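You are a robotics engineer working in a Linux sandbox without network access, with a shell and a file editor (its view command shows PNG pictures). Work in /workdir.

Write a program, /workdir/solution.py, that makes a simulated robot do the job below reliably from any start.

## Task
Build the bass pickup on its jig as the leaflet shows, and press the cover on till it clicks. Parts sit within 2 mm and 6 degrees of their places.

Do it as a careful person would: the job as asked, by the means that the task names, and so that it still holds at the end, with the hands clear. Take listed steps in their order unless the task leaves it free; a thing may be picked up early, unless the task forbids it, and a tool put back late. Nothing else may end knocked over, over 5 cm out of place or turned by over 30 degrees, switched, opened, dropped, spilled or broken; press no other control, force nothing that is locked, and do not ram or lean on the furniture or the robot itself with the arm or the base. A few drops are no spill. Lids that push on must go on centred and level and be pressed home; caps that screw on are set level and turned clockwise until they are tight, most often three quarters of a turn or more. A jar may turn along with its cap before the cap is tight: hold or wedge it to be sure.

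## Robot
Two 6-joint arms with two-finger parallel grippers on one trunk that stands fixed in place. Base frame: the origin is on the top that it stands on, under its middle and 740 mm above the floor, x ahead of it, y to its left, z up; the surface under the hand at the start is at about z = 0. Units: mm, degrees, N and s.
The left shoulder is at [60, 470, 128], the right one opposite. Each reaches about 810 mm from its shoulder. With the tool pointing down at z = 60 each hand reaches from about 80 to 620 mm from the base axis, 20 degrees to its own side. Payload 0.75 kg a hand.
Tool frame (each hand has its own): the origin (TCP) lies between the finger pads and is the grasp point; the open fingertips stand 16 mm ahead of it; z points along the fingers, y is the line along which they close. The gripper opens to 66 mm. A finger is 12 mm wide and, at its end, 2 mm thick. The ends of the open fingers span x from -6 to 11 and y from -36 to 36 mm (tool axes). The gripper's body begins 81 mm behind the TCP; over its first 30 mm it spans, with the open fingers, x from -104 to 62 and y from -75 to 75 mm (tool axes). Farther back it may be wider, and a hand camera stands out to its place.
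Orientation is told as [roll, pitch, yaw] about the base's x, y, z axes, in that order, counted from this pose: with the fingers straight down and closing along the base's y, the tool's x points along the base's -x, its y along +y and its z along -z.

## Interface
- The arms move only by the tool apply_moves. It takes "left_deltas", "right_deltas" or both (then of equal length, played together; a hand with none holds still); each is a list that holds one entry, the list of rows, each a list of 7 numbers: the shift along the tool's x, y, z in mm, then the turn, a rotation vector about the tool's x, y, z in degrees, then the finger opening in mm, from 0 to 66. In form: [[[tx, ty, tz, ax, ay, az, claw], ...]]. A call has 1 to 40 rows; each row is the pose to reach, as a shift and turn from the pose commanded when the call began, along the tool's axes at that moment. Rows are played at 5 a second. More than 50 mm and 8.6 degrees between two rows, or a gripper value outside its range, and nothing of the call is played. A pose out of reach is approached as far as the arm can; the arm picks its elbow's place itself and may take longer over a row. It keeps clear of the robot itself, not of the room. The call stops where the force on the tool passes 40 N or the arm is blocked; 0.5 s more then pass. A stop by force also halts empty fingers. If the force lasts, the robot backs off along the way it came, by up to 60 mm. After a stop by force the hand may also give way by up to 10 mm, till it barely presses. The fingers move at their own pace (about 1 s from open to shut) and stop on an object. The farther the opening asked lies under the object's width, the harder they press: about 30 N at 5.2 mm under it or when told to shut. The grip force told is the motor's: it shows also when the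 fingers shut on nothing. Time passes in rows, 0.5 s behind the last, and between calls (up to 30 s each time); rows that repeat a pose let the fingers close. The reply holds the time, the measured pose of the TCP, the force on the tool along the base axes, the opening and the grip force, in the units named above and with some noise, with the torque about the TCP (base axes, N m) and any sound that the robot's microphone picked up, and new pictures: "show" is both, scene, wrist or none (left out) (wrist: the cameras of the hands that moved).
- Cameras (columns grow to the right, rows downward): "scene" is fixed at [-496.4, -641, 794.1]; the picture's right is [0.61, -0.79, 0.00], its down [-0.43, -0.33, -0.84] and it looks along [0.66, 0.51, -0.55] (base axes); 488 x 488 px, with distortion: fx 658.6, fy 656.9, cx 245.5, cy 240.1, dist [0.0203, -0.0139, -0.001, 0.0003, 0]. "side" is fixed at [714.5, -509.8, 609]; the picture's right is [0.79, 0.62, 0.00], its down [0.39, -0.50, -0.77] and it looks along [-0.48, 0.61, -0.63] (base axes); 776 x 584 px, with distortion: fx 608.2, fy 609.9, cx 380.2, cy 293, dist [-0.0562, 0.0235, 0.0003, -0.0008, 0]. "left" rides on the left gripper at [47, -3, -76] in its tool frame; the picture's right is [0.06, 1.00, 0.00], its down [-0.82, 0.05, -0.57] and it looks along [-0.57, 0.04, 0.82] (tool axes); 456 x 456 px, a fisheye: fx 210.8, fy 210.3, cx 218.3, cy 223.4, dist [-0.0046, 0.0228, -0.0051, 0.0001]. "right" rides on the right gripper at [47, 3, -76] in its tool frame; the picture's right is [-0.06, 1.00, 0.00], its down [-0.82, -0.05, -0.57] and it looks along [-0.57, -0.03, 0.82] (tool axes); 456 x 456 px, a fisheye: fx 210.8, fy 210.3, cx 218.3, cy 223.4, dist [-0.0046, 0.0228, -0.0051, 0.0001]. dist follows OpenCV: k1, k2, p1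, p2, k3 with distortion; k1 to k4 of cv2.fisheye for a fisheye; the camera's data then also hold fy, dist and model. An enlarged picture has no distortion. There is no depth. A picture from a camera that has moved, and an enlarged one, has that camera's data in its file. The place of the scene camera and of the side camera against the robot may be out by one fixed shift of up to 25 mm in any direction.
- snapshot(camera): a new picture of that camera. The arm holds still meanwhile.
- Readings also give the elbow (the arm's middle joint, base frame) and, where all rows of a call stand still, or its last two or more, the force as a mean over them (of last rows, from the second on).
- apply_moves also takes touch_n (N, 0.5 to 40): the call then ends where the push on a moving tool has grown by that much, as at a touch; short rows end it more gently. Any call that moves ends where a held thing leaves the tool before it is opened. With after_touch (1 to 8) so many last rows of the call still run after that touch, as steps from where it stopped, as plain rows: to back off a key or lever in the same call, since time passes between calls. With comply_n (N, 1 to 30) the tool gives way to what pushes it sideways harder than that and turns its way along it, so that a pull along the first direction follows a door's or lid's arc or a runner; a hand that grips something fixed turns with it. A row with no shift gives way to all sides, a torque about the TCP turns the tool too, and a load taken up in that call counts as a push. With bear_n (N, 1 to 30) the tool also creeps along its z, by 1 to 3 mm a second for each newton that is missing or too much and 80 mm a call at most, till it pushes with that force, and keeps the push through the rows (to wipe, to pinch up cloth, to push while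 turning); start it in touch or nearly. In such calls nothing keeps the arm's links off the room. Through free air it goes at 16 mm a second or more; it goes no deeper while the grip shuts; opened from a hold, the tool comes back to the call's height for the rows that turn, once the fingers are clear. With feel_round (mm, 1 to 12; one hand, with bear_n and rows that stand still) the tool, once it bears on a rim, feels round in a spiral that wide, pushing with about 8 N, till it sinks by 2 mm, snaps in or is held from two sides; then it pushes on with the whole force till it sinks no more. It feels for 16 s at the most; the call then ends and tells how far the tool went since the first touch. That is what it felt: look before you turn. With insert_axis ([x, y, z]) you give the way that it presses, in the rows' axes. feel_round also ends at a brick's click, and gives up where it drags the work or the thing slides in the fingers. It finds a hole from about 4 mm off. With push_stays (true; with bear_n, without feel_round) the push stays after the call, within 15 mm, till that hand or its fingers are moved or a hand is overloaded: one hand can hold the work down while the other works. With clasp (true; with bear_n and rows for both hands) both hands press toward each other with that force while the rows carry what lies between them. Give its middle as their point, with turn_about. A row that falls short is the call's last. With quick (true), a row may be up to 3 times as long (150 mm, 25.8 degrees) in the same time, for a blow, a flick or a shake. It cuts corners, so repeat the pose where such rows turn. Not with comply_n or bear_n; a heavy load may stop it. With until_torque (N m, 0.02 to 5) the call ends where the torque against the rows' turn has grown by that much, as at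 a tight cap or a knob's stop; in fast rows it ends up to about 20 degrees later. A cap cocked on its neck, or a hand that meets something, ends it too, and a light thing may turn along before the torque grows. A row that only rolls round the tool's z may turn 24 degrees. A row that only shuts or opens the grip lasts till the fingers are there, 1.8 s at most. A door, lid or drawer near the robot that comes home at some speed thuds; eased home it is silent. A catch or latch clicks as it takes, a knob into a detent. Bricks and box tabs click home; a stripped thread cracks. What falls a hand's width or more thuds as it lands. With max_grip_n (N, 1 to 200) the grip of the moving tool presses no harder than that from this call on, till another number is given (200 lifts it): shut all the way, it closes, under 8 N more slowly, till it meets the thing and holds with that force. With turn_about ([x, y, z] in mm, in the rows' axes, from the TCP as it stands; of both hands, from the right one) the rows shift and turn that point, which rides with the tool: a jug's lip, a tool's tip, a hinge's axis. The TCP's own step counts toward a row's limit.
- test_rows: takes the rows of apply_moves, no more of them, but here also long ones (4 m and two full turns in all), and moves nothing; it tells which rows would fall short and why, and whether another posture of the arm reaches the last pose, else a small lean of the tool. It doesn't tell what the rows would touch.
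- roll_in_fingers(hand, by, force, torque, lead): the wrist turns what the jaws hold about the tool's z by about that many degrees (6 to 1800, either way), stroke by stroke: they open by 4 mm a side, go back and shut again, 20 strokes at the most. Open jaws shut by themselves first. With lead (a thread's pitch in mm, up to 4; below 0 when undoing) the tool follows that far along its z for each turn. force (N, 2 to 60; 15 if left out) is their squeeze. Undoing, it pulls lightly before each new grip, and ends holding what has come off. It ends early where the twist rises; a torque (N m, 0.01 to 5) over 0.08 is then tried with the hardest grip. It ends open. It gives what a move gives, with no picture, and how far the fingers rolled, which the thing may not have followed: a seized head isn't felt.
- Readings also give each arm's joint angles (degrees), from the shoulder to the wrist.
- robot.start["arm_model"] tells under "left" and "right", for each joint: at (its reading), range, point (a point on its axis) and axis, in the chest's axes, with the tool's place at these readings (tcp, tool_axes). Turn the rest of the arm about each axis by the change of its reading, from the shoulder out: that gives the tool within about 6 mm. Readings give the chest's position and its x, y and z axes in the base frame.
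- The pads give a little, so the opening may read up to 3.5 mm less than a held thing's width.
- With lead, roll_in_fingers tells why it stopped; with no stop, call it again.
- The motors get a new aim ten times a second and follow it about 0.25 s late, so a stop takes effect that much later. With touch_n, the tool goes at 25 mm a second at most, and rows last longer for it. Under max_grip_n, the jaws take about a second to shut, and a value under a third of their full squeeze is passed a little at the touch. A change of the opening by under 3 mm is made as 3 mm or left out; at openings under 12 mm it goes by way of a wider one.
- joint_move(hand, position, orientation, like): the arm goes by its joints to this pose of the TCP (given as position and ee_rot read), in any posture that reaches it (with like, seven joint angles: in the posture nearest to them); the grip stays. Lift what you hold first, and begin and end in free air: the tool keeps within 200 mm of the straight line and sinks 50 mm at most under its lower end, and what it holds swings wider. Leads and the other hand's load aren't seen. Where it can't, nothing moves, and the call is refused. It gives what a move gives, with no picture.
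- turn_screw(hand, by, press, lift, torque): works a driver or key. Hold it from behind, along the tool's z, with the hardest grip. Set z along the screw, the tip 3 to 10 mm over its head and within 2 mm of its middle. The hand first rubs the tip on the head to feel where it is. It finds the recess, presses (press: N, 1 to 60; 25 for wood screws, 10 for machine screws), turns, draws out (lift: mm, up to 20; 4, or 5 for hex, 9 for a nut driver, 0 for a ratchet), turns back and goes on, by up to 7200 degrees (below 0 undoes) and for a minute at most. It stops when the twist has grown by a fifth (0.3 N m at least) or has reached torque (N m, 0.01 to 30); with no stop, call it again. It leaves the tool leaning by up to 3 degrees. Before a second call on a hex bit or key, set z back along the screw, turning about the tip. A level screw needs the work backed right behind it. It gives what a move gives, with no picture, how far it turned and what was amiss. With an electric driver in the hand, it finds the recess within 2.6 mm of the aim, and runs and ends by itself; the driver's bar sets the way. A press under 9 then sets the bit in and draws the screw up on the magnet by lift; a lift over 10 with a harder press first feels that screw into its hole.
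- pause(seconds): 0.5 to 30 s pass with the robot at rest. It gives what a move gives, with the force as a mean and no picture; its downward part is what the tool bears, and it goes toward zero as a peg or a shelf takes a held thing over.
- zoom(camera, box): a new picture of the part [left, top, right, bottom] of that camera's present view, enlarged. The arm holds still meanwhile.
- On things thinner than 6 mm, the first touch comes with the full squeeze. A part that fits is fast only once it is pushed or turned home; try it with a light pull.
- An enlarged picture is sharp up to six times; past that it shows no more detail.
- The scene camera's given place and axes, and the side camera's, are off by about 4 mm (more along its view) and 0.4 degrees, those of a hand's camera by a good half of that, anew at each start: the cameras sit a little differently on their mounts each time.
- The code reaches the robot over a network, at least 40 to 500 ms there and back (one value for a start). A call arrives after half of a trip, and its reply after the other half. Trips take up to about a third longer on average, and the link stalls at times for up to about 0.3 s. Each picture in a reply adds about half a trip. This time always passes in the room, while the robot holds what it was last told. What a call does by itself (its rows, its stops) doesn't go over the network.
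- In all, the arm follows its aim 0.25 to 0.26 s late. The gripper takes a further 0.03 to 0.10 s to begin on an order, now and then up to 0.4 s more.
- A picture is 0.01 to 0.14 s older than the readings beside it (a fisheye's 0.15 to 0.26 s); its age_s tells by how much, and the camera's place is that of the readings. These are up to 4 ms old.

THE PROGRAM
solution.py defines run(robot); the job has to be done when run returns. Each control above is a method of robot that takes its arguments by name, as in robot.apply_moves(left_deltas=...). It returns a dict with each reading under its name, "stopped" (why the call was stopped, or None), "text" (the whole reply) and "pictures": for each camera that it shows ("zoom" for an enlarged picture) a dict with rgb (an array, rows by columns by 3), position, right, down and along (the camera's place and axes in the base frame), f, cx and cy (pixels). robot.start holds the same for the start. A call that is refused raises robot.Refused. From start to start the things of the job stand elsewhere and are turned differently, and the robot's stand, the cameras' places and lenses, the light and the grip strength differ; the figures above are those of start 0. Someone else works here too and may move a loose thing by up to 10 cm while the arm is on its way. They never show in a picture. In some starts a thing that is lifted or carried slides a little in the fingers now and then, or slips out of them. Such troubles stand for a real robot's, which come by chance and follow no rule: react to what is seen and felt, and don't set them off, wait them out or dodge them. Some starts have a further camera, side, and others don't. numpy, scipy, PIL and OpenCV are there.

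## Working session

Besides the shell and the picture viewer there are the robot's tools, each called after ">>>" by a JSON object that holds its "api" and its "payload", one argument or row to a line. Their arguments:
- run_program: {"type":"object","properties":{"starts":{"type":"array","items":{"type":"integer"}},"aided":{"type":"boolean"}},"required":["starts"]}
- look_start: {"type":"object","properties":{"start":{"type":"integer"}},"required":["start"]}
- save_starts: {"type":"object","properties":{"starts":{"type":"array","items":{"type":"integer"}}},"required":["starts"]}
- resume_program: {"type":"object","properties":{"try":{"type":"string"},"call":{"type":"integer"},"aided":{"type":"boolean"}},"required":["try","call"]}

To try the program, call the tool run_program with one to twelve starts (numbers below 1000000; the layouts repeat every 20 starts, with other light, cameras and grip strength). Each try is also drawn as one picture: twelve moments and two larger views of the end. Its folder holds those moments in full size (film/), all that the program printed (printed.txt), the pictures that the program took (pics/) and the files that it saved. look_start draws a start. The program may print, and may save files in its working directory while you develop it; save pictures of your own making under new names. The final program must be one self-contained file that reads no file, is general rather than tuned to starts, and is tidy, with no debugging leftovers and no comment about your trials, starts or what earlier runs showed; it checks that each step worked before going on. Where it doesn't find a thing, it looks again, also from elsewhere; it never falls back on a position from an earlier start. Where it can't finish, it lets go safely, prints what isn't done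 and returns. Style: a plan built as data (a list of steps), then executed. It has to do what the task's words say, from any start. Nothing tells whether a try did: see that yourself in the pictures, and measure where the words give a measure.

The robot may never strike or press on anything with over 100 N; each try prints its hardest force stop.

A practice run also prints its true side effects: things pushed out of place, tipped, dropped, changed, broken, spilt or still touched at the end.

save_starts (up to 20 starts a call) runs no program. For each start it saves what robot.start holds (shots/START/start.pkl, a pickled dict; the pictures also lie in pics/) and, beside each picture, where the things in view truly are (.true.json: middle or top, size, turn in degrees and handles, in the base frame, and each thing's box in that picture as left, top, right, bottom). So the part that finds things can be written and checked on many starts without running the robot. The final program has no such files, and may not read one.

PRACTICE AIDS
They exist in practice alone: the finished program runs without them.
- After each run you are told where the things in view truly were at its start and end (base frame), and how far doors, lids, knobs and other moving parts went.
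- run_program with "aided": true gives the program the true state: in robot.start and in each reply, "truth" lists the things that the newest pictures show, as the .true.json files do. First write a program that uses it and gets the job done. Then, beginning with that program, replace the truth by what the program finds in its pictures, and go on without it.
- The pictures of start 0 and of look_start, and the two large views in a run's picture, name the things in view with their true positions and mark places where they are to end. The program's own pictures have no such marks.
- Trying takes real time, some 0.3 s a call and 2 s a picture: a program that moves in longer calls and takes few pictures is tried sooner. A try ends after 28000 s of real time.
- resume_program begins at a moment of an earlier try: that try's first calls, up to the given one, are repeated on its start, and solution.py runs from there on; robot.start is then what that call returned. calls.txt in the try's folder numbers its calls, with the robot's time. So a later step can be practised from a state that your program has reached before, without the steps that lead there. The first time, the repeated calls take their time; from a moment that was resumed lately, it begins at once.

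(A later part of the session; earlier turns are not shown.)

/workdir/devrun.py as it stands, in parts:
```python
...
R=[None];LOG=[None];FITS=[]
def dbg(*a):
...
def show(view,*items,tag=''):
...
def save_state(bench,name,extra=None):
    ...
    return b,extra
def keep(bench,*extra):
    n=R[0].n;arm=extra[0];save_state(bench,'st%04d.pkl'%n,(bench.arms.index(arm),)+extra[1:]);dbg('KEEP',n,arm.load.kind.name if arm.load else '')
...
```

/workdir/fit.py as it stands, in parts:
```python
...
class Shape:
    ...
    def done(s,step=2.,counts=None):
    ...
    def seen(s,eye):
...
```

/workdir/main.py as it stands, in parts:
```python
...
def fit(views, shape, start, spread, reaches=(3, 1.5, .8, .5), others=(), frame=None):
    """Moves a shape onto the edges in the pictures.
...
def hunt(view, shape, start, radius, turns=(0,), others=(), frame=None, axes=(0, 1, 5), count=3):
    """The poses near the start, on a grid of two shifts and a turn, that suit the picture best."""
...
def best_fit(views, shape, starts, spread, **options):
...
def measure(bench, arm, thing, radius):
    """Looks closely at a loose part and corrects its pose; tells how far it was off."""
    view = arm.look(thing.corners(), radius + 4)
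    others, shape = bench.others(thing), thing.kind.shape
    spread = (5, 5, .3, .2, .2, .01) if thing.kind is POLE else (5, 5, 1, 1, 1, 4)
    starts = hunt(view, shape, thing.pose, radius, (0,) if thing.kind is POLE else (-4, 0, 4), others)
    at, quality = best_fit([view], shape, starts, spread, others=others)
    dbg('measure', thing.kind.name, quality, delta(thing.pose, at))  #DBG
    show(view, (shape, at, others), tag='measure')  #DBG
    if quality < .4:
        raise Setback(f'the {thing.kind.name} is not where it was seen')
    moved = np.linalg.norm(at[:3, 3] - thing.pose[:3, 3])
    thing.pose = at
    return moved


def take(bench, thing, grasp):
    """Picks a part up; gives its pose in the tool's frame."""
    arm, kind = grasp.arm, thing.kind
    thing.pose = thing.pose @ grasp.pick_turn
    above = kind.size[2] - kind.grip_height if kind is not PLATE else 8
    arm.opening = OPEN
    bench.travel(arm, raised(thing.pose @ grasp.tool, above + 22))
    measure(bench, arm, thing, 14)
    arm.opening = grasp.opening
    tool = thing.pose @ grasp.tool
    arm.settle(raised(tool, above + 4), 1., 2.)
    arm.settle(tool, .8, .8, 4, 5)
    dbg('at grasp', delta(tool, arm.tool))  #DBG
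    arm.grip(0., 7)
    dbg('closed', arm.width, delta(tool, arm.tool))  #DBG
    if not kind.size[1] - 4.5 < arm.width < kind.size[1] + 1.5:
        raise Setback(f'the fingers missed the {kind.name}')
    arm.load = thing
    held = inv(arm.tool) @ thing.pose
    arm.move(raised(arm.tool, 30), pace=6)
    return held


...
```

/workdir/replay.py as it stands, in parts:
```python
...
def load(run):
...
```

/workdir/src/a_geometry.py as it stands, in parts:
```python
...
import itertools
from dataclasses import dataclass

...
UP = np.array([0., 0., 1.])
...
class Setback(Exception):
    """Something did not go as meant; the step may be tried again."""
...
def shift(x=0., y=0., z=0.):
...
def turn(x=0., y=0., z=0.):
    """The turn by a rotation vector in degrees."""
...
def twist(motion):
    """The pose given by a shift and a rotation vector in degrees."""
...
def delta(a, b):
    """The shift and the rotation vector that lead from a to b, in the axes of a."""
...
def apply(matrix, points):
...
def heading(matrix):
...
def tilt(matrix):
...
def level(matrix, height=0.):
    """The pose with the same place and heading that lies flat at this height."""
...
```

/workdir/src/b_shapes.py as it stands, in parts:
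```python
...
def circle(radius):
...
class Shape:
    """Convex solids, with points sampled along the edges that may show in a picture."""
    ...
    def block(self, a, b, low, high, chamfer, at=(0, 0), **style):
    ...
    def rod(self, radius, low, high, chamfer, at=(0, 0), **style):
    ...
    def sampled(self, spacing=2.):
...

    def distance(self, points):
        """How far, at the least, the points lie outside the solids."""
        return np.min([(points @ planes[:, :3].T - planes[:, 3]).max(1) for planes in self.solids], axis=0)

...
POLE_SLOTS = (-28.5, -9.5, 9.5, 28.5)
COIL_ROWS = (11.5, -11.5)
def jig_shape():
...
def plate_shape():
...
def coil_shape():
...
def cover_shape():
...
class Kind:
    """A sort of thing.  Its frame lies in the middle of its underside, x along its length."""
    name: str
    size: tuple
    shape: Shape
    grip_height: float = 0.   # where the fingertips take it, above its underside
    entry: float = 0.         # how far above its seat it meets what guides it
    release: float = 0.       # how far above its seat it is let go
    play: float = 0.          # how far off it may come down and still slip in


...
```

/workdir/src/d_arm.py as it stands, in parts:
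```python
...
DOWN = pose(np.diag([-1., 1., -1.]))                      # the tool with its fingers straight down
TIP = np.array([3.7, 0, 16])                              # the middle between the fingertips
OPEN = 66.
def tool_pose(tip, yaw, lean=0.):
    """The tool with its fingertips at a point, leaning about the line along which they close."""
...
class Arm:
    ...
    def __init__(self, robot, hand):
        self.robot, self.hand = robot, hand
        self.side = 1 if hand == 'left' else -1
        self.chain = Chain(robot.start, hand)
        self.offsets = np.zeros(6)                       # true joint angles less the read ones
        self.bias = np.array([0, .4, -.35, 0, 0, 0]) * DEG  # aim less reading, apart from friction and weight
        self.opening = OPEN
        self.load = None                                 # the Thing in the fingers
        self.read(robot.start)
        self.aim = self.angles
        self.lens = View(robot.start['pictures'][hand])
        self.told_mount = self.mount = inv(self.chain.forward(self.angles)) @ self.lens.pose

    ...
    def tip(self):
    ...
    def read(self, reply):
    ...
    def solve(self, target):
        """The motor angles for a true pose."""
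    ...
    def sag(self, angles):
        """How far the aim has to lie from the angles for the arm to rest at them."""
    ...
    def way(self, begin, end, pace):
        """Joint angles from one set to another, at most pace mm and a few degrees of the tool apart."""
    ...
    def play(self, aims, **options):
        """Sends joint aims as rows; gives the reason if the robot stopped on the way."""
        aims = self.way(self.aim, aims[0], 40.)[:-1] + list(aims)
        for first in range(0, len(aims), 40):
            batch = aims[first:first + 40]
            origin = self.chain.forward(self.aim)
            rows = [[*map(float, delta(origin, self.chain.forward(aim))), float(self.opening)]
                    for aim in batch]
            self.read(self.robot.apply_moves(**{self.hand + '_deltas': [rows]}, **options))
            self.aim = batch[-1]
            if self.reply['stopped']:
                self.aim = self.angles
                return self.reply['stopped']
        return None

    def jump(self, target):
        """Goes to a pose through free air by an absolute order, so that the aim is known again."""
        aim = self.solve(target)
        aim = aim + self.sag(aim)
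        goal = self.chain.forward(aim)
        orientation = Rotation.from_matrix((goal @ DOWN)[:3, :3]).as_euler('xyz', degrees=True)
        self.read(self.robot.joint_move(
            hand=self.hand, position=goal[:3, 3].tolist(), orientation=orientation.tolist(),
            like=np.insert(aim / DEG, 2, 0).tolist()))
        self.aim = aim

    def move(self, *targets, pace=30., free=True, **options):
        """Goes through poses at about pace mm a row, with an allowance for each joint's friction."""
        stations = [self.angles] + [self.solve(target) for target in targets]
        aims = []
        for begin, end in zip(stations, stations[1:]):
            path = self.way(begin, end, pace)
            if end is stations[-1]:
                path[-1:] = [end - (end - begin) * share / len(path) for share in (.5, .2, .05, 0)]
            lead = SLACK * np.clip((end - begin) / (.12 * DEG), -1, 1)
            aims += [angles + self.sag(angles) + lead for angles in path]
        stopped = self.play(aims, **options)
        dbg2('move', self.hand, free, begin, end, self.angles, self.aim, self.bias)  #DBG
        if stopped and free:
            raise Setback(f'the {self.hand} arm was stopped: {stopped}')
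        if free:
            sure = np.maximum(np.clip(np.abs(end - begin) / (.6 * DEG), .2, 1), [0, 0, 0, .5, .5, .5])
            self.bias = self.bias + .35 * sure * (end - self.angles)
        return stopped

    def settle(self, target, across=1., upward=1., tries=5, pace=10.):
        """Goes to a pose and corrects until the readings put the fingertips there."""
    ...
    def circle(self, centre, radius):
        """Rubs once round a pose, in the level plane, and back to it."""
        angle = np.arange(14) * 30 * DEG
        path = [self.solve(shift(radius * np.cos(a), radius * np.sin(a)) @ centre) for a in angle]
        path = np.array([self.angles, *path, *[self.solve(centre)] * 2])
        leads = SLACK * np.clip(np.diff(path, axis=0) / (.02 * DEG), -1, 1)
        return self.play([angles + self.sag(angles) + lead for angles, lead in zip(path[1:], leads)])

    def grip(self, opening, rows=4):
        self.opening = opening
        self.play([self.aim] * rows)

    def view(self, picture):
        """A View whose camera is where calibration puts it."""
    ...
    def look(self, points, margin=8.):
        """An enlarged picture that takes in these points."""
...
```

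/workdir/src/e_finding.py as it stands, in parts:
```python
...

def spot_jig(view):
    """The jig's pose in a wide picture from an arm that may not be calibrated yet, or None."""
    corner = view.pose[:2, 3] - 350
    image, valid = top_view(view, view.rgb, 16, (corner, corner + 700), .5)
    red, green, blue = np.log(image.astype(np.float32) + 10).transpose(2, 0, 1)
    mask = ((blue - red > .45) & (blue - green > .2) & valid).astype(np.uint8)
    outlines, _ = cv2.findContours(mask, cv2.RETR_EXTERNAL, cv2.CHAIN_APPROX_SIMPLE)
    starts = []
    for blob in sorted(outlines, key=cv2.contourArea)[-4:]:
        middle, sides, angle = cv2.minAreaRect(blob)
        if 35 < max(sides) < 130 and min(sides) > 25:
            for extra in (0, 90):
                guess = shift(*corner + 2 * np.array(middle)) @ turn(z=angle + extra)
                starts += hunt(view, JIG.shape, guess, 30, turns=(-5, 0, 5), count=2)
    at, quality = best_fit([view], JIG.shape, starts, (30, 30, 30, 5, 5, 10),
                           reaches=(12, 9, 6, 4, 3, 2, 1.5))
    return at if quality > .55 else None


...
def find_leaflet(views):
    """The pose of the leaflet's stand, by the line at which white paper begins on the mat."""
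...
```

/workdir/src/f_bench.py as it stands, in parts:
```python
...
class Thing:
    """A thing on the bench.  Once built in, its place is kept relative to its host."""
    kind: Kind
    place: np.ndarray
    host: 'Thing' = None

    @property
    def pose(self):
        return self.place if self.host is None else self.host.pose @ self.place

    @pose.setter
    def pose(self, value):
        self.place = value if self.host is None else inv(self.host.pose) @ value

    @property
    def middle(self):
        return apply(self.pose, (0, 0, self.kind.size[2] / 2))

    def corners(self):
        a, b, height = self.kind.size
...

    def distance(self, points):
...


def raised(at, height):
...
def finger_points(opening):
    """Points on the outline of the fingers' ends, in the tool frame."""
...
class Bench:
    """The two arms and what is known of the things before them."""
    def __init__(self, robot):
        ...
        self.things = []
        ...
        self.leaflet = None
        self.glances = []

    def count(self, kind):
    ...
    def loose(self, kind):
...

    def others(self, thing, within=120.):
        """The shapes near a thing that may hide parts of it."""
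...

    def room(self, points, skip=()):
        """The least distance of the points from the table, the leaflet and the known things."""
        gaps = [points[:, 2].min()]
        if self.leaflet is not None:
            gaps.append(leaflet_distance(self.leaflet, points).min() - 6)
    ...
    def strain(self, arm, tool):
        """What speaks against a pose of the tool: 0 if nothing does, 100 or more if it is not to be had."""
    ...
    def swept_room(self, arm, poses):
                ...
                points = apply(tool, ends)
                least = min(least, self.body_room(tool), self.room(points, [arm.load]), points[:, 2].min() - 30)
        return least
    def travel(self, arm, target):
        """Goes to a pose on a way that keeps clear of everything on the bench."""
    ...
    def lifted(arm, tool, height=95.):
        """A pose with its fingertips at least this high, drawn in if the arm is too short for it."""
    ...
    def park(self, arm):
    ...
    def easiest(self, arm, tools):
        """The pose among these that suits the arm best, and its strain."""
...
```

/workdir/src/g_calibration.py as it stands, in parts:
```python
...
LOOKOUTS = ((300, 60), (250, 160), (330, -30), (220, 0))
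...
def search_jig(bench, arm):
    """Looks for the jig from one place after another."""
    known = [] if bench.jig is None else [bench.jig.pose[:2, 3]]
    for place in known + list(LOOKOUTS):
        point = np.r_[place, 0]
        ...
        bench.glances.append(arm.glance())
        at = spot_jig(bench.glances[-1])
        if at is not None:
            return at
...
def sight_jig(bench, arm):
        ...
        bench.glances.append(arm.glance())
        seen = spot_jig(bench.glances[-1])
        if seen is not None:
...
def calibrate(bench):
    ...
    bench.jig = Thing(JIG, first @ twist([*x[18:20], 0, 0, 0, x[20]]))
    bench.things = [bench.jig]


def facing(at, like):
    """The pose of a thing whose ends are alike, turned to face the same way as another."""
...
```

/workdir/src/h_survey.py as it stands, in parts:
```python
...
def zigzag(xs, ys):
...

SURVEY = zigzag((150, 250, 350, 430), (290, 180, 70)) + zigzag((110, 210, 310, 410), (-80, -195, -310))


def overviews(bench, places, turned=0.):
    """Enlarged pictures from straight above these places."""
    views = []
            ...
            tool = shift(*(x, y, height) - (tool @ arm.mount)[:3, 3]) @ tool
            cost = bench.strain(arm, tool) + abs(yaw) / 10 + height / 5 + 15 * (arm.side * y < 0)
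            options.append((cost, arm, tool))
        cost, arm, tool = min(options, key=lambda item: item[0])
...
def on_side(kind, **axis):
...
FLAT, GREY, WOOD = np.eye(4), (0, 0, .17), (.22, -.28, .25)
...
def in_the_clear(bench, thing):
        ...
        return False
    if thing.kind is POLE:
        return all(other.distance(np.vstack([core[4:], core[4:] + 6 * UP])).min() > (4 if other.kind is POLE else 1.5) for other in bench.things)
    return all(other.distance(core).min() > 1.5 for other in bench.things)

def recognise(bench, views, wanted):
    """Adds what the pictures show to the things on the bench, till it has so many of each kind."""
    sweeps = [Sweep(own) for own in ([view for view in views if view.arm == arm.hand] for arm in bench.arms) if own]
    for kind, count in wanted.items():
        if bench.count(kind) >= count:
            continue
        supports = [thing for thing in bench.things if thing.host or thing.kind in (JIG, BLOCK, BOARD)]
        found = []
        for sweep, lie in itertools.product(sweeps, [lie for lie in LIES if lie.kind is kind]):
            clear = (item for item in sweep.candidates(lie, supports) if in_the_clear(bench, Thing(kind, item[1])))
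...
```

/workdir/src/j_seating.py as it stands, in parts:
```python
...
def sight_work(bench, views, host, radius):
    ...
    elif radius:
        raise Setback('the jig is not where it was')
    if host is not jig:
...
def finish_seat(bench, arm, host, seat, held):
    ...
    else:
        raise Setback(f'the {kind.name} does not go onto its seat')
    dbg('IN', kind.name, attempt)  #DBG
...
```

```bash
cd /workdir && cp -r src src_ctx3 && python - <<'E'
import re
def sub(f,a,b,n=1):
    s=open(f).read(); assert s.count(a)>=1,(f,a); open(f,'w').write(s.replace(a,b) if n==0 else s.replace(a,b,n))
f='src/b_shapes.py'
sub(f,'''    def distance(self, points):
        """How far, at the least''','''    @classmethod
    def union(cls, placed):
        """One sampled shape out of several, each at its pose."""
        whole = cls()
        whole.points = np.vstack([apply(at, shape.points) for shape, at in placed])
        for name in ('directions', 'face_a', 'face_b'):
            setattr(whole, name, np.vstack([getattr(shape, name) @ at[:3, :3].T for shape, at in placed]))
        for name in ('crease', 'weights'):
            setattr(whole, name, np.hstack([getattr(shape, name) for shape, _ in placed]))
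        for shape, at in placed:
            for planes in shape.solids:
                normals = planes[:, :3] @ at[:3, :3].T
                whole.solids.append(np.c_[normals, planes[:, 3] + normals @ at[:3, 3]])
        return whole

    def distance(self, points):
        """How far, at the least''')
s=open(f).read()
s=s[:s.index('    grip_height: float')]+'''    grips: tuple = ()          # where the fingertips may take it (x, z), the best place first
    reversible: bool = False   # whether it is the same upside down
    entry: float = 0.          # how far above its seat it meets what guides it
    guided: float = 0.         # how far above its seat it is surely in its guides
    release: float = 0.        # how far above its seat it is let go


JIG = Kind('jig', (170, 110, 34), jig_shape())
BLOCK = Kind('pole block', (220, 150, 14), Shape().block(110, 75, 0, 14, .5, foot=0).sampled(4))
BOARD = Kind('shell board', (220, 140, 8), Shape().block(110, 70, 0, 8, .5, foot=0).sampled(4))
PLATE = Kind('baseplate', (114, 51, 20), plate_shape(), grips=((0, -3.5), (0, .3)),
             entry=7.6, guided=5.8, release=1.)
BAR = Kind('ferrite bar', (68, 12, 6), Shape().block(34, 6, 0, 6, .45).sampled(), grips=((0, 1.5),),
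           reversible=True, entry=2.65, guided=2.6, release=0.)
COIL = Kind('coil', (87, 22, 13), coil_shape(), grips=tuple((x, 7.5) for x in (0, 14, -14, 27, -27)),
            reversible=True, entry=11.75, guided=10., release=7.5)
POLE = Kind('pole', (9.5, 9.5, 23), Shape().rod(4.75, 0, 23, .77, sharp=.8).sampled(1), grips=((0, 15),),
            reversible=True, entry=19.25, guided=17.4, release=12.)
COVER = Kind('cover', (94, 51, 22), cover_shape(), grips=((0, 8), (20, 8), (-20, 8)),
             entry=19.25, guided=17.4, release=5.)
'''
open(f,'w').write(s)

f='src/d_arm.py'
sub(f,'''        self.load = None                                 # the Thing in the fingers
''','''        self.load = None                                 # the Thing in the fingers
        self.held = None                                 # and its pose in the tool's frame
        self.adrift = False                              # whether a stop has left the aim unknown
''')
sub(f,'''                self.aim = self.angles
                return self.reply['stopped']''','''                self.aim, self.adrift = self.angles, True
                return self.reply['stopped']''')
sub(f,'''        self.aim = aim

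    def move''','''        self.aim, self.adrift = aim, False

    def move''')
sub(f,'''        if stopped and free:
            raise Setback(f'the {self.hand} arm was stopped: {stopped}')
        if free:''','''        if free:''')
sub(f,'''        stopped = self.play(aims, **options)
''','''        self.play(aims, **options)
''')
sub(f,'''(end - self.angles)
        return stopped
''','''(end - self.angles)
''')
sub(f,'''                return self.reply['stopped']
        return None
''','''                raise Setback(f'the {self.hand} arm was stopped: {self.reply["stopped"]}')
''')
sub(f,'"""Sends joint aims as rows; gives the reason if the robot stopped on the way."""','"""Sends joint aims as rows."""')
sub(f,'''        return self.play([angles + self.sag(angles) + lead for angles, lead in zip(path[1:], leads)])
''','''        self.play([angles + self.sag(angles) + lead for angles, lead in zip(path[1:], leads)])

    def push(self, target):
        """Moves the aim on to a pose beyond what the tool touches, without letting up."""
        angles = self.solve(target)
        self.play(np.linspace(self.aim, angles + self.sag(angles), 5)[1:])
''')

f='src/f_bench.py'
sub(f,'''        self.glances = []
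''','''        self.glances = []    # wide pictures of the jig's surroundings
        self.surveys = 0
        self.stale = True    # whether a part may lie where it is not known to
        self.dropped = False
        self.vacant = []     # parts that were thought to be there and were not
        self.awkward = []    # poses of the tool in which taking a part has failed
''')
sub(f,'''    def others(self, thing, within=120.):''','''    def built(self, kind):
        return [thing for thing in self.things if thing.kind is kind and (thing.host or thing is self.jig)]

    def work(self):
        """The jig and what is built on it as one shape, in the jig's frame."""
        back = inv(self.jig.pose)
        return Shape.union([(thing.kind.shape, back @ thing.pose) for thing in self.things
                            if thing.host or thing is self.jig])

    def forget(self, thing):
        self.things.remove(thing)
        self.stale = True

    def others(self, thing, within=120.):''')
sub(f,'''    def room(self, points, skip=()):
        """The least distance of the points from the table, the leaflet and the known things."""
        gaps = [points[:, 2].min()]
''','''    def room(self, points, skip=(), table=0.):
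        """The least distance of the points from the table, the leaflet and the known things."""
        gaps = [points[:, 2].min() - table]
''')
sub(f,'self.room(points, [arm.load]), points[:, 2].min() - 30)','self.room(points, [arm.load], 30))')
sub(f,'''    place: np.ndarray
    host: 'Thing' = None
''','''    place: np.ndarray
    host: 'Thing' = None
    seat: np.ndarray = None   # where on the host it belongs
''')

f='src/e_finding.py'
sub(f,'''def spot_jig(view):''','''def spot_jig(view, shape):''')
sub(f,'''            for extra in (0, 90):''','''            for extra in (0, 90, 180, 270)[:2 if shape is JIG.shape else 4]:''')
sub(f,'hunt(view, JIG.shape, guess','hunt(view, shape, guess')
sub(f,'best_fit([view], JIG.shape, starts','best_fit([view], shape, starts')

f='src/g_calibration.py'
sub(f,'''    known = [] if bench.jig is None else [bench.jig.pose[:2, 3]]
    for place in known + list(LOOKOUTS):''','''    known, shape = ([], JIG.shape) if bench.jig is None else ([bench.jig.pose[:2, 3]], bench.work())
    for place in known + list(LOOKOUTS):''')
sub(f,'''        at = spot_jig(bench.glances[-1])
        if at is not None:''','''        if bench.jig is None:
            bench.leaflet = find_leaflet(bench.glances)
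        at = spot_jig(bench.glances[-1], shape)
        if at is not None:''')
sub(f,'seen = spot_jig(bench.glances[-1])','seen = spot_jig(bench.glances[-1], JIG.shape)')
sub(f,'''    bench.things = [bench.jig]
''','''    bench.things, bench.leaflet = [bench.jig], find_leaflet(bench.glances)
''')

f='src/h_survey.py'
sub(f,'''SURVEY = zigzag((150, 250, 350, 430), (290, 180, 70)) + zigzag((110, 210, 310, 410), (-80, -195, -310))
''','''SURVEY = zigzag((150, 250, 350, 430), (290, 180, 70)) + zigzag((110, 210, 310, 410), (-80, -195, -310))
WIDER_SURVEY = (zigzag((100, 200, 300, 400, 500), (350, 240, 130, 30))
                + zigzag((80, 180, 280, 380, 480), (-30, -140, -250, -360)))
STOCK = {BLOCK: 1, BOARD: 1, PLATE: 1, COVER: 1, COIL: 2, BAR: 1, POLE: 8}
''')
sub(f,'''            cost = bench.strain(arm, tool) + abs(yaw) / 10 + height / 5 + 15 * (arm.side * y < 0)
''','''            rolling = np.linalg.norm(delta(arm.tool, tool)[3:])
            cost = bench.strain(arm, tool) + abs(yaw) / 10 + rolling / 20 + height / 5 + 15 * (arm.side * y < 0)
''')
sub(f,'''    if thing.kind is POLE:
        return all(''','''    if any(other.kind is thing.kind and np.linalg.norm(other.middle - thing.middle) < 8 for other in bench.vacant):
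        return False
    if thing.kind is POLE:
        return all(''')
sub(f,'''def recognise(bench, views, wanted):
    """Adds what the pictures show to the things on the bench, till it has so many of each kind."""''','''def recognise(bench, views):
    """Adds what the pictures show to the things on the bench, till the stock is complete."""''')
sub(f,'in wanted.items()','in STOCK.items()')
sub(f,'''        supports = [thing for thing in bench.things if thing.host or thing.kind in (JIG, BLOCK, BOARD)]
''','''        supports = [thing for thing in bench.things
                    if thing.kind in (BLOCK, BOARD) or bench.dropped and (thing.host or thing is bench.jig)]
''')
open(f,'a').write('''

def survey(bench):
    """Finds all loose things anew, each time from other places."""
    places = WIDER_SURVEY if bench.surveys % 3 == 2 else SURVEY
    views = overviews(bench, places, (0, 25, -25)[bench.surveys % 3])
    bench.surveys += 1
    bench.things = [thing for thing in bench.things if thing.host or thing is bench.jig]
    recognise(bench, views)
    bench.stale = False
    keep(bench, 'survey', views)  #DBG
''')
E
cat > src/i_handling.py <<'E'
# ---------------------------------------------------------------- planning how a part is moved

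@dataclass
class Hold:
    """One way for an arm to hold a part."""
    arm: Arm
    tool: np.ndarray   # the tool's pose in the part's frame
    width: float
    cost: float


@dataclass
class Move:
    """A hold with the pose in which the part is taken and the one in which it is put down."""
    hold: Hold
    start: np.ndarray
    opening: float
    cost: float
    goal: np.ndarray = None
    final: bool = False   # whether the goal is the part's seat


def spins(kind, at):
    """The poses, the same way up, in which a part looks as it does in this one."""
    return [at @ turn(z=angle) for angle in range(0, 360, 30 if kind is POLE else 180)]


def like_poses(kind, at):
    flipped = at @ shift(z=kind.size[2]) @ turn(y=180)
    return spins(kind, at) + (spins(kind, flipped) if kind.reversible else [])


def stands_on_edge(thing):
    return thing.kind is not POLE and abs(thing.pose[2, 1]) > .75


def tipped(kind):
    """A part on one long edge, from where it falls flat."""
    return shift(y=kind.size[1] / 2) @ turn(x=-45) @ shift(y=-kind.size[1] / 2)


def holds(bench, kind, on_edge=False):
    frame, grips, width = FLAT, kind.grips, kind.size[1]
    if on_edge:
        frame, grips, width = inv(on_side(kind, x=-90)), [(0, max(width - 6, width * .7))], kind.size[2]
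    leans = [*range(-30, 31, 10)] + [-40, 40, 45, 50] * (kind is POLE)
    return [Hold(arm, frame @ tool_pose((x, 0, z), 0, lean), width,
                 .15 * abs(lean) + .1 * max(lean, 0) + .4 * abs(x) + 3 * (rank > 0))
            for arm, lean, (rank, (x, z)) in itertools.product(bench.arms, leans, enumerate(grips))]


def crowding(bench, thing, tool, opening):
    """What speaks against having the fingers there, opened so far."""
    room = bench.room(apply(tool, finger_points(opening)), [thing])
    return np.interp(room, (-2.5, -1, 1, 3), (100, 40, 8, 0))


def ways_to_take(bench, thing):
    """The moves, as yet without a goal, by which a part can be picked up, the easiest first."""
    moves = []
    for hold, start in itertools.product(holds(bench, thing.kind, stands_on_edge(thing)),
                                         like_poses(thing.kind, thing.pose)):
        tool = start @ hold.tool
        if tool[2, 2] > -.6 or abs(tool[2, 1]) > .45:
            continue
        cost = hold.cost + bench.strain(hold.arm, tool)
        if cost < 100:
            cost += sum(15 for other in bench.awkward if np.linalg.norm(delta(other, tool)) < 12)
            extra, gap = min((crowding(bench, thing, tool, hold.width + 2 * gap) + 2 * (5 - gap), gap)
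                             for gap in (5, 3.5, 2.5))
            moves.append(Move(hold, start, hold.width + 2 * gap, cost + extra))
    return sorted(moves, key=lambda move: move.cost)


def way_to_seat(bench, hold, kind, seat):
    """The cost of bringing a part so held to a seat, and the like pose of the seat that is easiest."""
    return min(((bench.strain(hold.arm, raised(goal @ hold.tool, kind.entry + 5)), goal)
                for goal in spins(kind, seat)), key=lambda item: item[0])


def free_spots(bench, thing, near):
    """Poses flat on the table with room all round, the nearest first."""
    a, b = np.array(thing.kind.size[:2]) / 2
    ground = np.array(list(itertools.product(np.linspace(-a, a, 7), (-b - 8, 0, b + 8), [4])))
    places = sorted(itertools.product(range(120, 440, 25), range(-350, 351, 25)),
                    key=lambda place: np.hypot(*place - near[:2]))
    for place, yaw in itertools.product(places, range(0, 360, 30)):
        spot = shift(*place) @ turn(z=yaw)
        if bench.room(apply(spot, ground), [thing], table=-50) > 18:
            yield spot


def plan_move(bench, thing, seat):
    """The move that brings a part to its seat or, if that is easier, to a free spot on the way."""
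    kind, takes = thing.kind, ways_to_take(bench, thing)
    on_edge, moves, placings = stands_on_edge(thing), [], {}
    for take in takes * (not on_edge):
        if take.cost < min((move.cost for move in moves), default=100):
            if id(take.hold) not in placings:
                placings[id(take.hold)] = way_to_seat(bench, take.hold, kind, seat)
            cost, goal = placings[id(take.hold)]
            moves.append(replace(take, cost=take.cost + cost, goal=goal, final=True))
    if min((move.cost for move in moves), default=100) > 30:
        last_cost, last = min(((hold.cost + way_to_seat(bench, hold, kind, seat)[0], hold)
                               for hold in holds(bench, kind) if hold.cost < 8), key=lambda item: item[0])
        for rank, spot in enumerate(itertools.islice(free_spots(bench, thing, (thing.middle + seat[:3, 3]) / 2), 500)):
            onward = min(bench.strain(last.arm, spot @ turn(z=yaw) @ last.tool) for yaw in (0, 180))
            goal = spot @ tipped(kind) if on_edge else spot
            for take in takes[:4]:
                cost = take.cost + last_cost + onward + 25 + rank / 100
                if cost < min((move.cost for move in moves), default=200):
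                    moves.append(replace(take, cost=cost + bench.strain(take.hold.arm, goal @ take.hold.tool), goal=goal))
    best = min(moves, key=lambda move: move.cost, default=None)
    if best is None or best.cost > 130:
        bench.forget(thing)
        raise Setback(f'no arm can get at the {kind.name}')
    dbg('PLAN', kind.name, best.hold.arm.hand, 'cost', best.cost, 'final', best.final, 'tool', delta(DOWN, best.hold.tool @ shift(*TIP)), 'open', best.opening, 'from', thing.middle, 'to', best.goal[:3, 3])  #DBG
    return best
E
cat > src/j_taking.py <<'E'
# ---------------------------------------------------------------- taking a part and putting it down

def measure(bench, arm, thing):
    """Looks closely at a loose part and corrects its pose; tells whether it was about there."""
    kind, others = thing.kind, bench.others(thing)
    view = arm.look(thing.corners(), 14 if kind is POLE else 22)
    frame = shift(*thing.middle)
    keep(None, 'measure', view, thing, others)  #DBG
    if kind is POLE:
        lying = abs(thing.pose[2, 2]) < .7
        starts = hunt(view, kind.shape, thing.pose, 9, (-8, 0, 8) if lying else (0,), others, frame)
        at, quality = best_fit([view], kind.shape, starts, (5, 5, .3, .2, .2, 8 * lying), others=others, frame=frame)
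    else:
        starts = hunt(view, kind.shape, thing.pose, 22, (-4, 0, 4), others, frame)
        at, quality = best_fit([view], kind.shape, starts, (8, 8, 1.5, 1.5, 1.5, 4), others=others, frame=frame)
        if quality < .7:
            centre = thing.pose @ shift(z=kind.size[2] / 2)
            for roll, pitch in itertools.product((-8, 0, 8), (-16, -8, 0, 8, 16)):
                guess = centre @ turn(roll, pitch) @ inv(centre) @ thing.pose
                starts += hunt(view, kind.shape, guess, 22, (0,), others, frame, count=2)
            at, quality = best_fit([view], kind.shape, starts, (12, 12, 5, 8, 8, 5), others=others, frame=frame,
                                   reaches=(4, 3, 2, 1.5, .8, .5))
    dbg('measure', kind.name, quality, delta(thing.pose, at) if quality else '')  #DBG
    show(view, (kind.shape, at if quality else thing.pose, others), tag='measure')  #DBG
    if quality < .45:
        bench.forget(thing)
        bench.vacant = bench.vacant[-3:] + [thing] * (kind is POLE)
        raise Setback(f'the {kind.name} is not where it was seen')
    change = np.linalg.norm(delta(thing.pose, at).reshape(2, 3), axis=1).max()
    thing.pose = at
    return change < 7


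def clear_above(thing, tool, gap):
    """The tool raised till the fingertips are so far above the part's middle section."""
    half = np.array(thing.kind.size) / 2
    top = thing.middle[2] + np.abs(thing.pose[2, :3]) @ np.minimum(half, (12, 99, 99))
    return raised(tool, top + gap - apply(tool, TIP)[2])


def approach(bench, thing, seat):
    """Brings a hand over a part; gives the move that suits the part as it is seen from there."""
    for _ in range(3):
        move = plan_move(bench, thing, seat)
        arm, thing.pose = move.hold.arm, move.start
        tool = clear_above(thing, thing.pose @ move.hold.tool, 24)
        if tool[2, 2] > -.8:
            closing = heading(tool @ turn(z=90)) - 90
            tool, _ = bench.easiest(arm, [tool_pose(apply(tool, TIP), closing, lean) for lean in (-5, -20, -30)])
        arm.opening = OPEN
        bench.travel(arm, tool)
        if measure(bench, arm, thing):
            break
    return move


def take(bench, thing, move):
    """Picks up the part that the hand is over."""
    arm, tool = move.hold.arm, thing.pose @ move.hold.tool
    arm.opening = move.opening
    arm.settle(clear_above(thing, tool, 6), 1., 2.)
    arm.settle(tool, .8, .8, 4, 5)
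    dbg('at grasp', delta(tool, arm.tool))  #DBG
    if arm.tip[2] - apply(tool, TIP)[2] < 3:
        arm.grip(0., 7)
    dbg('closed', arm.width, delta(tool, arm.tool))  #DBG
    if not move.hold.width - 4 < arm.width < move.hold.width + 1.5:
        bench.awkward.append(tool)
        arm.grip(move.opening)
        raise Setback(f'the fingers did not get the {thing.kind.name}')
    centred = inv(arm.tool) @ thing.pose
    arm.load, arm.held = thing, shift(y=-apply(centred, (0, 0, thing.kind.size[2] / 2))[1]) @ centred
    arm.move(raised(arm.tool, 30), pace=6)


def sight_held(arm, view, others=(), radius=0.):
    """Corrects the pose of the part in the fingers by a picture."""
    kind, start, pads = arm.load.kind, view.tool @ arm.held, view.tool @ shift(*TIP - 4 * UP)
    for radius, turns in ((radius, (-4, 0, 4)), (10, range(-24, 25, 4))):
        starts = hunt(view, kind.shape, start, radius, turns, others, pads, (0, 2, 4)) if radius else []
        at, quality = best_fit([view], kind.shape, [start] + starts, (2, .7, 2, 1, 4, 1), frame=pads,
                               others=others, reaches=(1.5, 1, .6, .4))
        dbg(' held', quality, delta(start, at), 'f', view.focal[0])  #DBG
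        if quality > .5:
            arm.held, arm.load.pose = inv(view.tool) @ at, at
            return
    show(view, (kind.shape, at, others), tag='badheld')  #DBG
    raise Setback(f'the {kind.name} cannot be made out in the fingers')


def let_go(arm):
    """Opens the fingers a little and draws them off the part."""
    arm.grip(min(arm.width + 9, OPEN))
    arm.load = None
    back = arm.tool @ shift(z=-10) if abs(arm.tool[2, 1]) > .5 else raised(arm.tool, 10)
    arm.move(back, raised(back, 25), pace=6)
    arm.grip(OPEN, 3)


def put_down(bench, arm, goal):
    """Sets the held part down on the table."""
    thing = arm.load
    bench.travel(arm, raised(goal @ inv(arm.held), 25))
    sight_held(arm, arm.look(Thing(thing.kind, arm.tool @ arm.held).corners()), radius=3)
    arm.settle(raised(goal @ inv(arm.held), 4), 3., 1., 3)
    arm.move(raised(goal @ inv(arm.held), -1), pace=2.5, free=False)
    thing.pose = level(goal @ inv(tipped(thing.kind)) if tilt(goal) > 20 else goal)
    let_go(arm)


def put_aside(bench, arm):
    """Sets the held part down on the nearest free spot that suits the arm."""
    kind = arm.load.kind
    rest = tipped(kind) if abs(arm.held[1, 2]) > .7 else FLAT
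    goals = [spot @ rest for spot in itertools.islice(free_spots(bench, arm.load, arm.tip), 400)]
    put_down(bench, arm, min(goals, key=lambda goal: bench.strain(arm, goal @ inv(arm.held))
                             + np.linalg.norm(goal[:3, 3] - arm.tip) / 30))


def clear_hands(bench):
    """Gets both hands empty and above the things, whatever they were doing."""
    for arm in bench.arms:
        if arm.load is not None:
            arm.grip(0., 7)
            if arm.width < 2.5:
                bench.forget(arm.load)
                arm.load, bench.dropped = None, True
        if arm.tip[2] < 60 or arm.adrift:
            arm.move(bench.lifted(arm, arm.tool), pace=8, free=False)
        if arm.adrift:
            arm.jump(arm.tool)
        if arm.load is not None:
            put_aside(bench, arm)
        arm.opening = OPEN
E
rm src/j_seating.py
cat > src/k_seating.py <<'E'
# ---------------------------------------------------------------- seating a part

class JigMoved(Setback):
    """The jig is not where it was last seen."""


def sight_work(bench, views, host, radius=0., others=()):
    """Corrects the pose of the jig with all that is on it, and then that of the host alone."""
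    jig, shape, others = bench.jig, bench.work(), list(others)
    starts = [jig.pose] + (hunt(views[-1], shape, jig.pose, radius, (-2, 0, 2), others, count=2) if radius else [])
    at, quality = best_fit(views, shape, starts, (3, 3, 1, .5, .5, 2), others=others,
                           reaches=(3, 1.5, .8, .5) if radius else (1.5, .8, .5))
    dbg(' work', quality, delta(jig.pose, at))  #DBG
    if quality < .4:
        show(views[-1], (shape, at, others), tag='badwork')  #DBG
        raise JigMoved('the jig is not where it was')
    jig.pose = at
    if host is not jig:
        hiding = others + [item for item in bench.others(host) if all(item[1] is not at for _, at in others)]
        at, quality = fit(views, host.kind.shape, host.host.pose @ host.seat, (.5, .5, .1, .05, .05, .4),
                          (1, .6, .4), hiding)
        dbg(' host', quality, delta(host.host.pose @ host.seat, at))  #DBG
        host.pose = at


def find_work(bench, arm):
    """Finds the jig again after it was moved."""
    bench.jig.pose = facing(level(search_jig(bench, arm)), bench.jig.pose)


def sight(bench, arm, host, seat, radius=0.):
    """Looks at the held part and at its seat; gives how far the one is from the other."""
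    kind = arm.load.kind
    arm.load.pose = arm.tool @ arm.held
    wide = [arm.look(bench.jig.corners(), 0)] if radius else []
    entering = Thing(kind, host.pose @ seat @ shift(z=kind.entry))
    view = arm.look(np.vstack([arm.load.corners(), entering.corners()]), 18)
    sight_held(arm, view, [(host.kind.shape, host.pose)] * (kind is POLE), min(radius, 3))
    sight_work(bench, [view] + wide, host, radius, [(kind.shape, arm.load.pose)])
    off = delta(host.pose @ seat, arm.load.pose)
    show(view, (kind.shape, arm.load.pose, [(host.kind.shape, host.pose)] * (kind is POLE)), (bench.work(), bench.jig.pose, [(kind.shape, arm.load.pose)]), tag='sight')  #DBG
    dbg('sight', off, 'F', arm.force)  #DBG
    return off


def is_guided(kind, off):
    """Whether a part that is so far from its seat has entered its guides."""
    return off[2] < kind.guided and abs(off[1]) < (.9 if kind is BAR else 2) and abs(off[0]) < 2


def seat_part(bench, arm, host, seat):
    """Brings the held part down into its guides on the host and lets it go."""
    kind = arm.load.kind

    def over(height):
        return host.pose @ seat @ shift(z=height) @ inv(arm.held)

    def arrive():
        bench.travel(arm, over(max(kind.entry + 14, 28)))
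        sight(bench, arm, host, seat, 10)

    try:
        arrive()
    except JigMoved:
        find_work(bench, arm)
        arrive()
    for attempt in range(5):
        for _ in range(3):
            arm.settle(over(kind.entry + 4), 1., 1.5, 3)
            if np.hypot(*sight(bench, arm, host, seat)[:2]) < 1.5:
                break
        arm.move(over(kind.entry - 4.5), pace=2.5, free=False)
        if is_guided(kind, sight(bench, arm, host, seat)):
            break
        rubbing = over(kind.entry - 6)
        arm.move(rubbing, pace=2.5, free=False)
        for radius in (.7, 1.2):
            arm.circle(rubbing, radius)
        if is_guided(kind, sight(bench, arm, host, seat)):
            break
    else:
        raise Setback(f'the {kind.name} does not go onto its seat')
    dbg('IN', kind.name, attempt)  #DBG
    arm.move(over(kind.release), pace=2.5, free=False)
    arm.load.pose = host.pose @ seat
    let_go(arm)


def inspect(bench, arm, thing, host, seat):
    """Looks for a part on its seat or above it; gives how far off it is, or None if it is not there."""
    kind, due = thing.kind, Thing(thing.kind, host.pose @ seat)
    view = arm.look(np.vstack([due.corners(), host.corners() if kind is not PLATE else due.corners()]), 15)
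    sight_work(bench, [view], host, 4, [(kind.shape, due.pose)])
    due, others = host.pose @ seat, bench.others(thing)
    keep(None, 'inspect', view, Thing(kind, due), others)  #DBG
    slants = (0,) if kind is POLE else (0, -5, 5)
    starts = [due @ shift(z=height) @ turn(y=slant)
              for height, slant in itertools.product(np.arange(0, kind.entry + 3, 3), slants) if height or not slant]
    spread = (.3, .3, 12, 1, 1, .01) if kind is POLE else (1, 1, 5, 3, 3, 1)
    fits = [fit([view], kind.shape, start, spread, (2, 1.5, .8, .5), others) for start in starts]
    at, quality = max(fits, key=lambda item: item[1] - .004 * abs(delta(due, item[0])[2]))
    show(view, (kind.shape, at, others), tag='check')  #DBG
    dbg('CHECK', kind.name, quality, delta(due, at))  #DBG
    if quality < .45 or delta(due, at)[2] < -2.5:
        return None
    thing.pose = at
    return delta(due, at)


def is_home(kind, off):
    return np.abs(off[:2]).max() < 1.9 and off[2] < (2.5 if kind is COVER else 1.9) and np.abs(off[3:]).max() < 4


def fingertips_on(bench, thing, host, arms):
    """Brings closed fingertips just over the middle of a part's top; gives the arm and its pose there."""
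    def top():
        return apply(thing.pose, (0, 0, 2 if thing.kind is PLATE else thing.kind.size[2]))

    def cost(arm, yaw, lean):
        tool = tool_pose(top(), yaw, lean)
        return (bench.strain(arm, tool) + .5 * abs(lean) + .5 * max(lean, 0) + 10 * arms.index(arm)
                + np.linalg.norm(delta(arm.tool, tool)[3:]) / 60)

    arm, yaw, lean = min(itertools.product(arms, range(0, 360, 30), (0, -10, -20, -30)), key=lambda way: cost(*way))
    arm.opening = 0.
    bench.travel(arm, raised(tool_pose(top(), yaw, lean), 25))
    on_jig = inv(bench.jig.pose) @ thing.pose
    sight_work(bench, [arm.look(bench.jig.corners(), 0)], host, 10, [] if thing.host else [(thing.kind.shape, thing.pose)])
    thing.pose = bench.jig.pose @ on_jig
    tool = tool_pose(top(), yaw, lean)
    arm.settle(raised(tool, 5), 1., 2., 3)
    return arm, tool


def nudge_down(bench, arm, thing, host, seat):
    """Pushes a part that has stuck on its way down, and lifts the hand off it again."""
    proud = delta(host.pose @ seat, thing.pose)[2]
    arm, tool = fingertips_on(bench, thing, host, [arm] + [other for other in bench.arms if other is not arm])
    arm.move(raised(tool, -min(proud + 3, 16)), pace=2.5, free=False)
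    arm.move(raised(tool, 30), pace=6)
    arm.grip(OPEN)
    return arm


def make_sure(bench, arm, thing, host, seat):
    """Checks a part that was let go over its seat, helps it down, and counts it as built in."""
    for nudges_left in (2, 1, 0):
        off = inspect(bench, arm, thing, host, seat)
        if off is None:
            bench.forget(thing)
            bench.dropped = True
            break
        if is_home(thing.kind, off):
            thing.host, thing.seat, thing.place = host, seat, seat @ twist(off * [1, 1, 0, 0, 0, 1])
            return
        if not nudges_left or np.abs(off[:2]).max() > 2.5:
            break
        arm = nudge_down(bench, arm, thing, host, seat)
    raise Setback(f'the {thing.kind.name} does not lie on its seat')
E
cat > src/l_job.py <<'E'
# ---------------------------------------------------------------- the job

def build_in(bench, kind, host_kind, host_number, seat):
    """Fetches a part of this kind and seats it on a part that is built in already."""
    host = bench.built(host_kind)[host_number]
    if bench.stale or not bench.loose(kind):
        survey(bench)
    if not bench.loose(kind):
        raise Setback(f'no loose {kind.name} is to be seen')
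    thing = min(bench.loose(kind), key=lambda part: np.linalg.norm(part.middle - host.middle))
    for _ in range(3):
        move = approach(bench, thing, host.pose @ seat)
        arm = move.hold.arm
        keep(bench, 'take')  #DBG
        take(bench, thing, move)
        if move.final:
            spin = turn(z=heading(inv(host.pose @ seat) @ move.goal))
            seat_part(bench, arm, host, seat @ spin)
            return make_sure(bench, arm, thing, host, seat)
        put_down(bench, arm, move.goal)
    raise Setback(f'the {kind.name} cannot be brought to its seat')


def press_home(bench):
    """Presses on the middle of the cover, ever harder, till it clicks."""
    cover = bench.built(COVER)[0]
    try:
        arm, tool = fingertips_on(bench, cover, cover.host, bench.arms)
    except JigMoved:
        find_work(bench, bench.arms[0])
        raise
    arm.move(raised(tool, -4), pace=2.5, free=False)
    for depth in range(8, 48, 3):
        arm.push(raised(tool, -depth))
        dbg('press', depth, arm.tip - apply(tool, TIP), arm.force, arm.reply.get('heard'))  #DBG
        if arm.reply.get('heard'):
            break
    heard = arm.reply.get('heard')
    arm.push(raised(tool, 2))
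    arm.move(raised(tool, 35), pace=6)
    if not heard:
        raise Setback('the cover did not click')


def stand_clear(bench):
    for arm in bench.arms:
        bench.park(arm)


@dataclass(frozen=True)
class Step:
    title: str
    action: object
    arguments: tuple = ()


PLAN = [
    Step('getting the hands ready', get_ready),
    Step('finding the jig', calibrate),
    Step('baseplate on the jig', build_in, (PLATE, JIG, 0, shift(z=26))),
    Step('ferrite bar between the lugs', build_in, (BAR, PLATE, 0, shift(z=2))),
    *[Step(f'coil {number + 1} on its pins', build_in, (COIL, PLATE, 0, shift(0, y, 8.25)))
      for number, y in enumerate(COIL_ROWS)],
    *[Step(f'pole {slot + 1} in coil {number + 1}', build_in, (POLE, COIL, number, shift(x, 0, -6.25)))
      for number in range(2) for slot, x in enumerate(POLE_SLOTS)],
    Step('cover over the coils', build_in, (COVER, PLATE, 0, shift(z=2))),
    Step('pressing the cover home', press_home),
]
FINISH = Step('taking the hands clear', stand_clear)


def carry_out(bench, step, attempts=6):
    """Tries a step, each time beginning with empty hands; tells whether it got done."""
    for _ in range(attempts):
        try:
            clear_hands(bench)
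            step.action(bench, *step.arguments)
            return True
        except (Setback, bench.robot.Refused) as setback:
            print(f'{step.title}: {setback}')
            dbg('SETBACK', step.title, setback)  #DBG
    return False


def run(robot):
    bench = Bench(robot)
    steps = list(PLAN)
    while steps and carry_out(bench, steps[0]):
        dbg('DONE', steps[0].title)  #DBG
        steps.pop(0)
        keep(bench, 'step', len(PLAN) - len(steps))  #DBG
    carry_out(bench, FINISH)
    if steps:
        print('Not done:', '; '.join(step.title for step in steps))
    else:
        print('The pickup is built and its cover has clicked home.')
E
sed -i 's/^from dataclasses import dataclass$/from dataclasses import dataclass, replace/' src/a_geometry.py
python - <<'E'
s=open('/workdir/devrun.py').read()
s=s[:s.index('def keep(')]+'''def keep(bench,tag,*extra):
    n=R[0].n
    import copy
    def lean(v):
        if isinstance(v,M.View): v=copy.copy(v);v.__dict__.pop('image',None)
        if isinstance(v,list): v=[lean(x) for x in v]
        if isinstance(v,M.Thing): v=(v.kind.name,v.pose)
        if isinstance(v,tuple) and len(v)==2 and isinstance(v[0],M.Shape): v=([k.name for k in KINDS if k.shape is v[0]][0],v[1])
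        return v
    extra=[lean(e) for e in extra]
    if bench is None: pickle.dump(extra,open('k%04d_%s.pkl'%(n,tag),'wb'));return
    b=copy.copy(bench);b.glances=[]
    save_state(b,'s%04d_%s.pkl'%(n,tag),extra)
KINDS=[k for k in vars(M).values() if isinstance(k,M.Kind)]
KIND={k.name:k for k in KINDS}
M.Kind.__reduce__=lambda s:(kind_named,(s.name,))
def kind_named(n): return KIND[n]
def revive(v):
    v.image=cv2.GaussianBlur(np.sqrt(v.rgb.astype(np.float32)+8)*16,(0,0),.7);return v
M.keep=keep
'''
open('/workdir/devrun.py','w').write(s)
E
python build.py && python -c "import main" && grep -n "def save_state" -A3 devrun.py
```

```text
34:def save_state(bench,name,extra=None):
35-    arms=[{k:v for k,v in a.__dict__.items() if k not in('robot','reply')} for a in bench.arms]
36-    pickle.dump((arms,{k:v for k,v in bench.__dict__.items() if k not in('robot','arms')},extra),open(name,'wb'))
37-def true_things(bench,truth):
```

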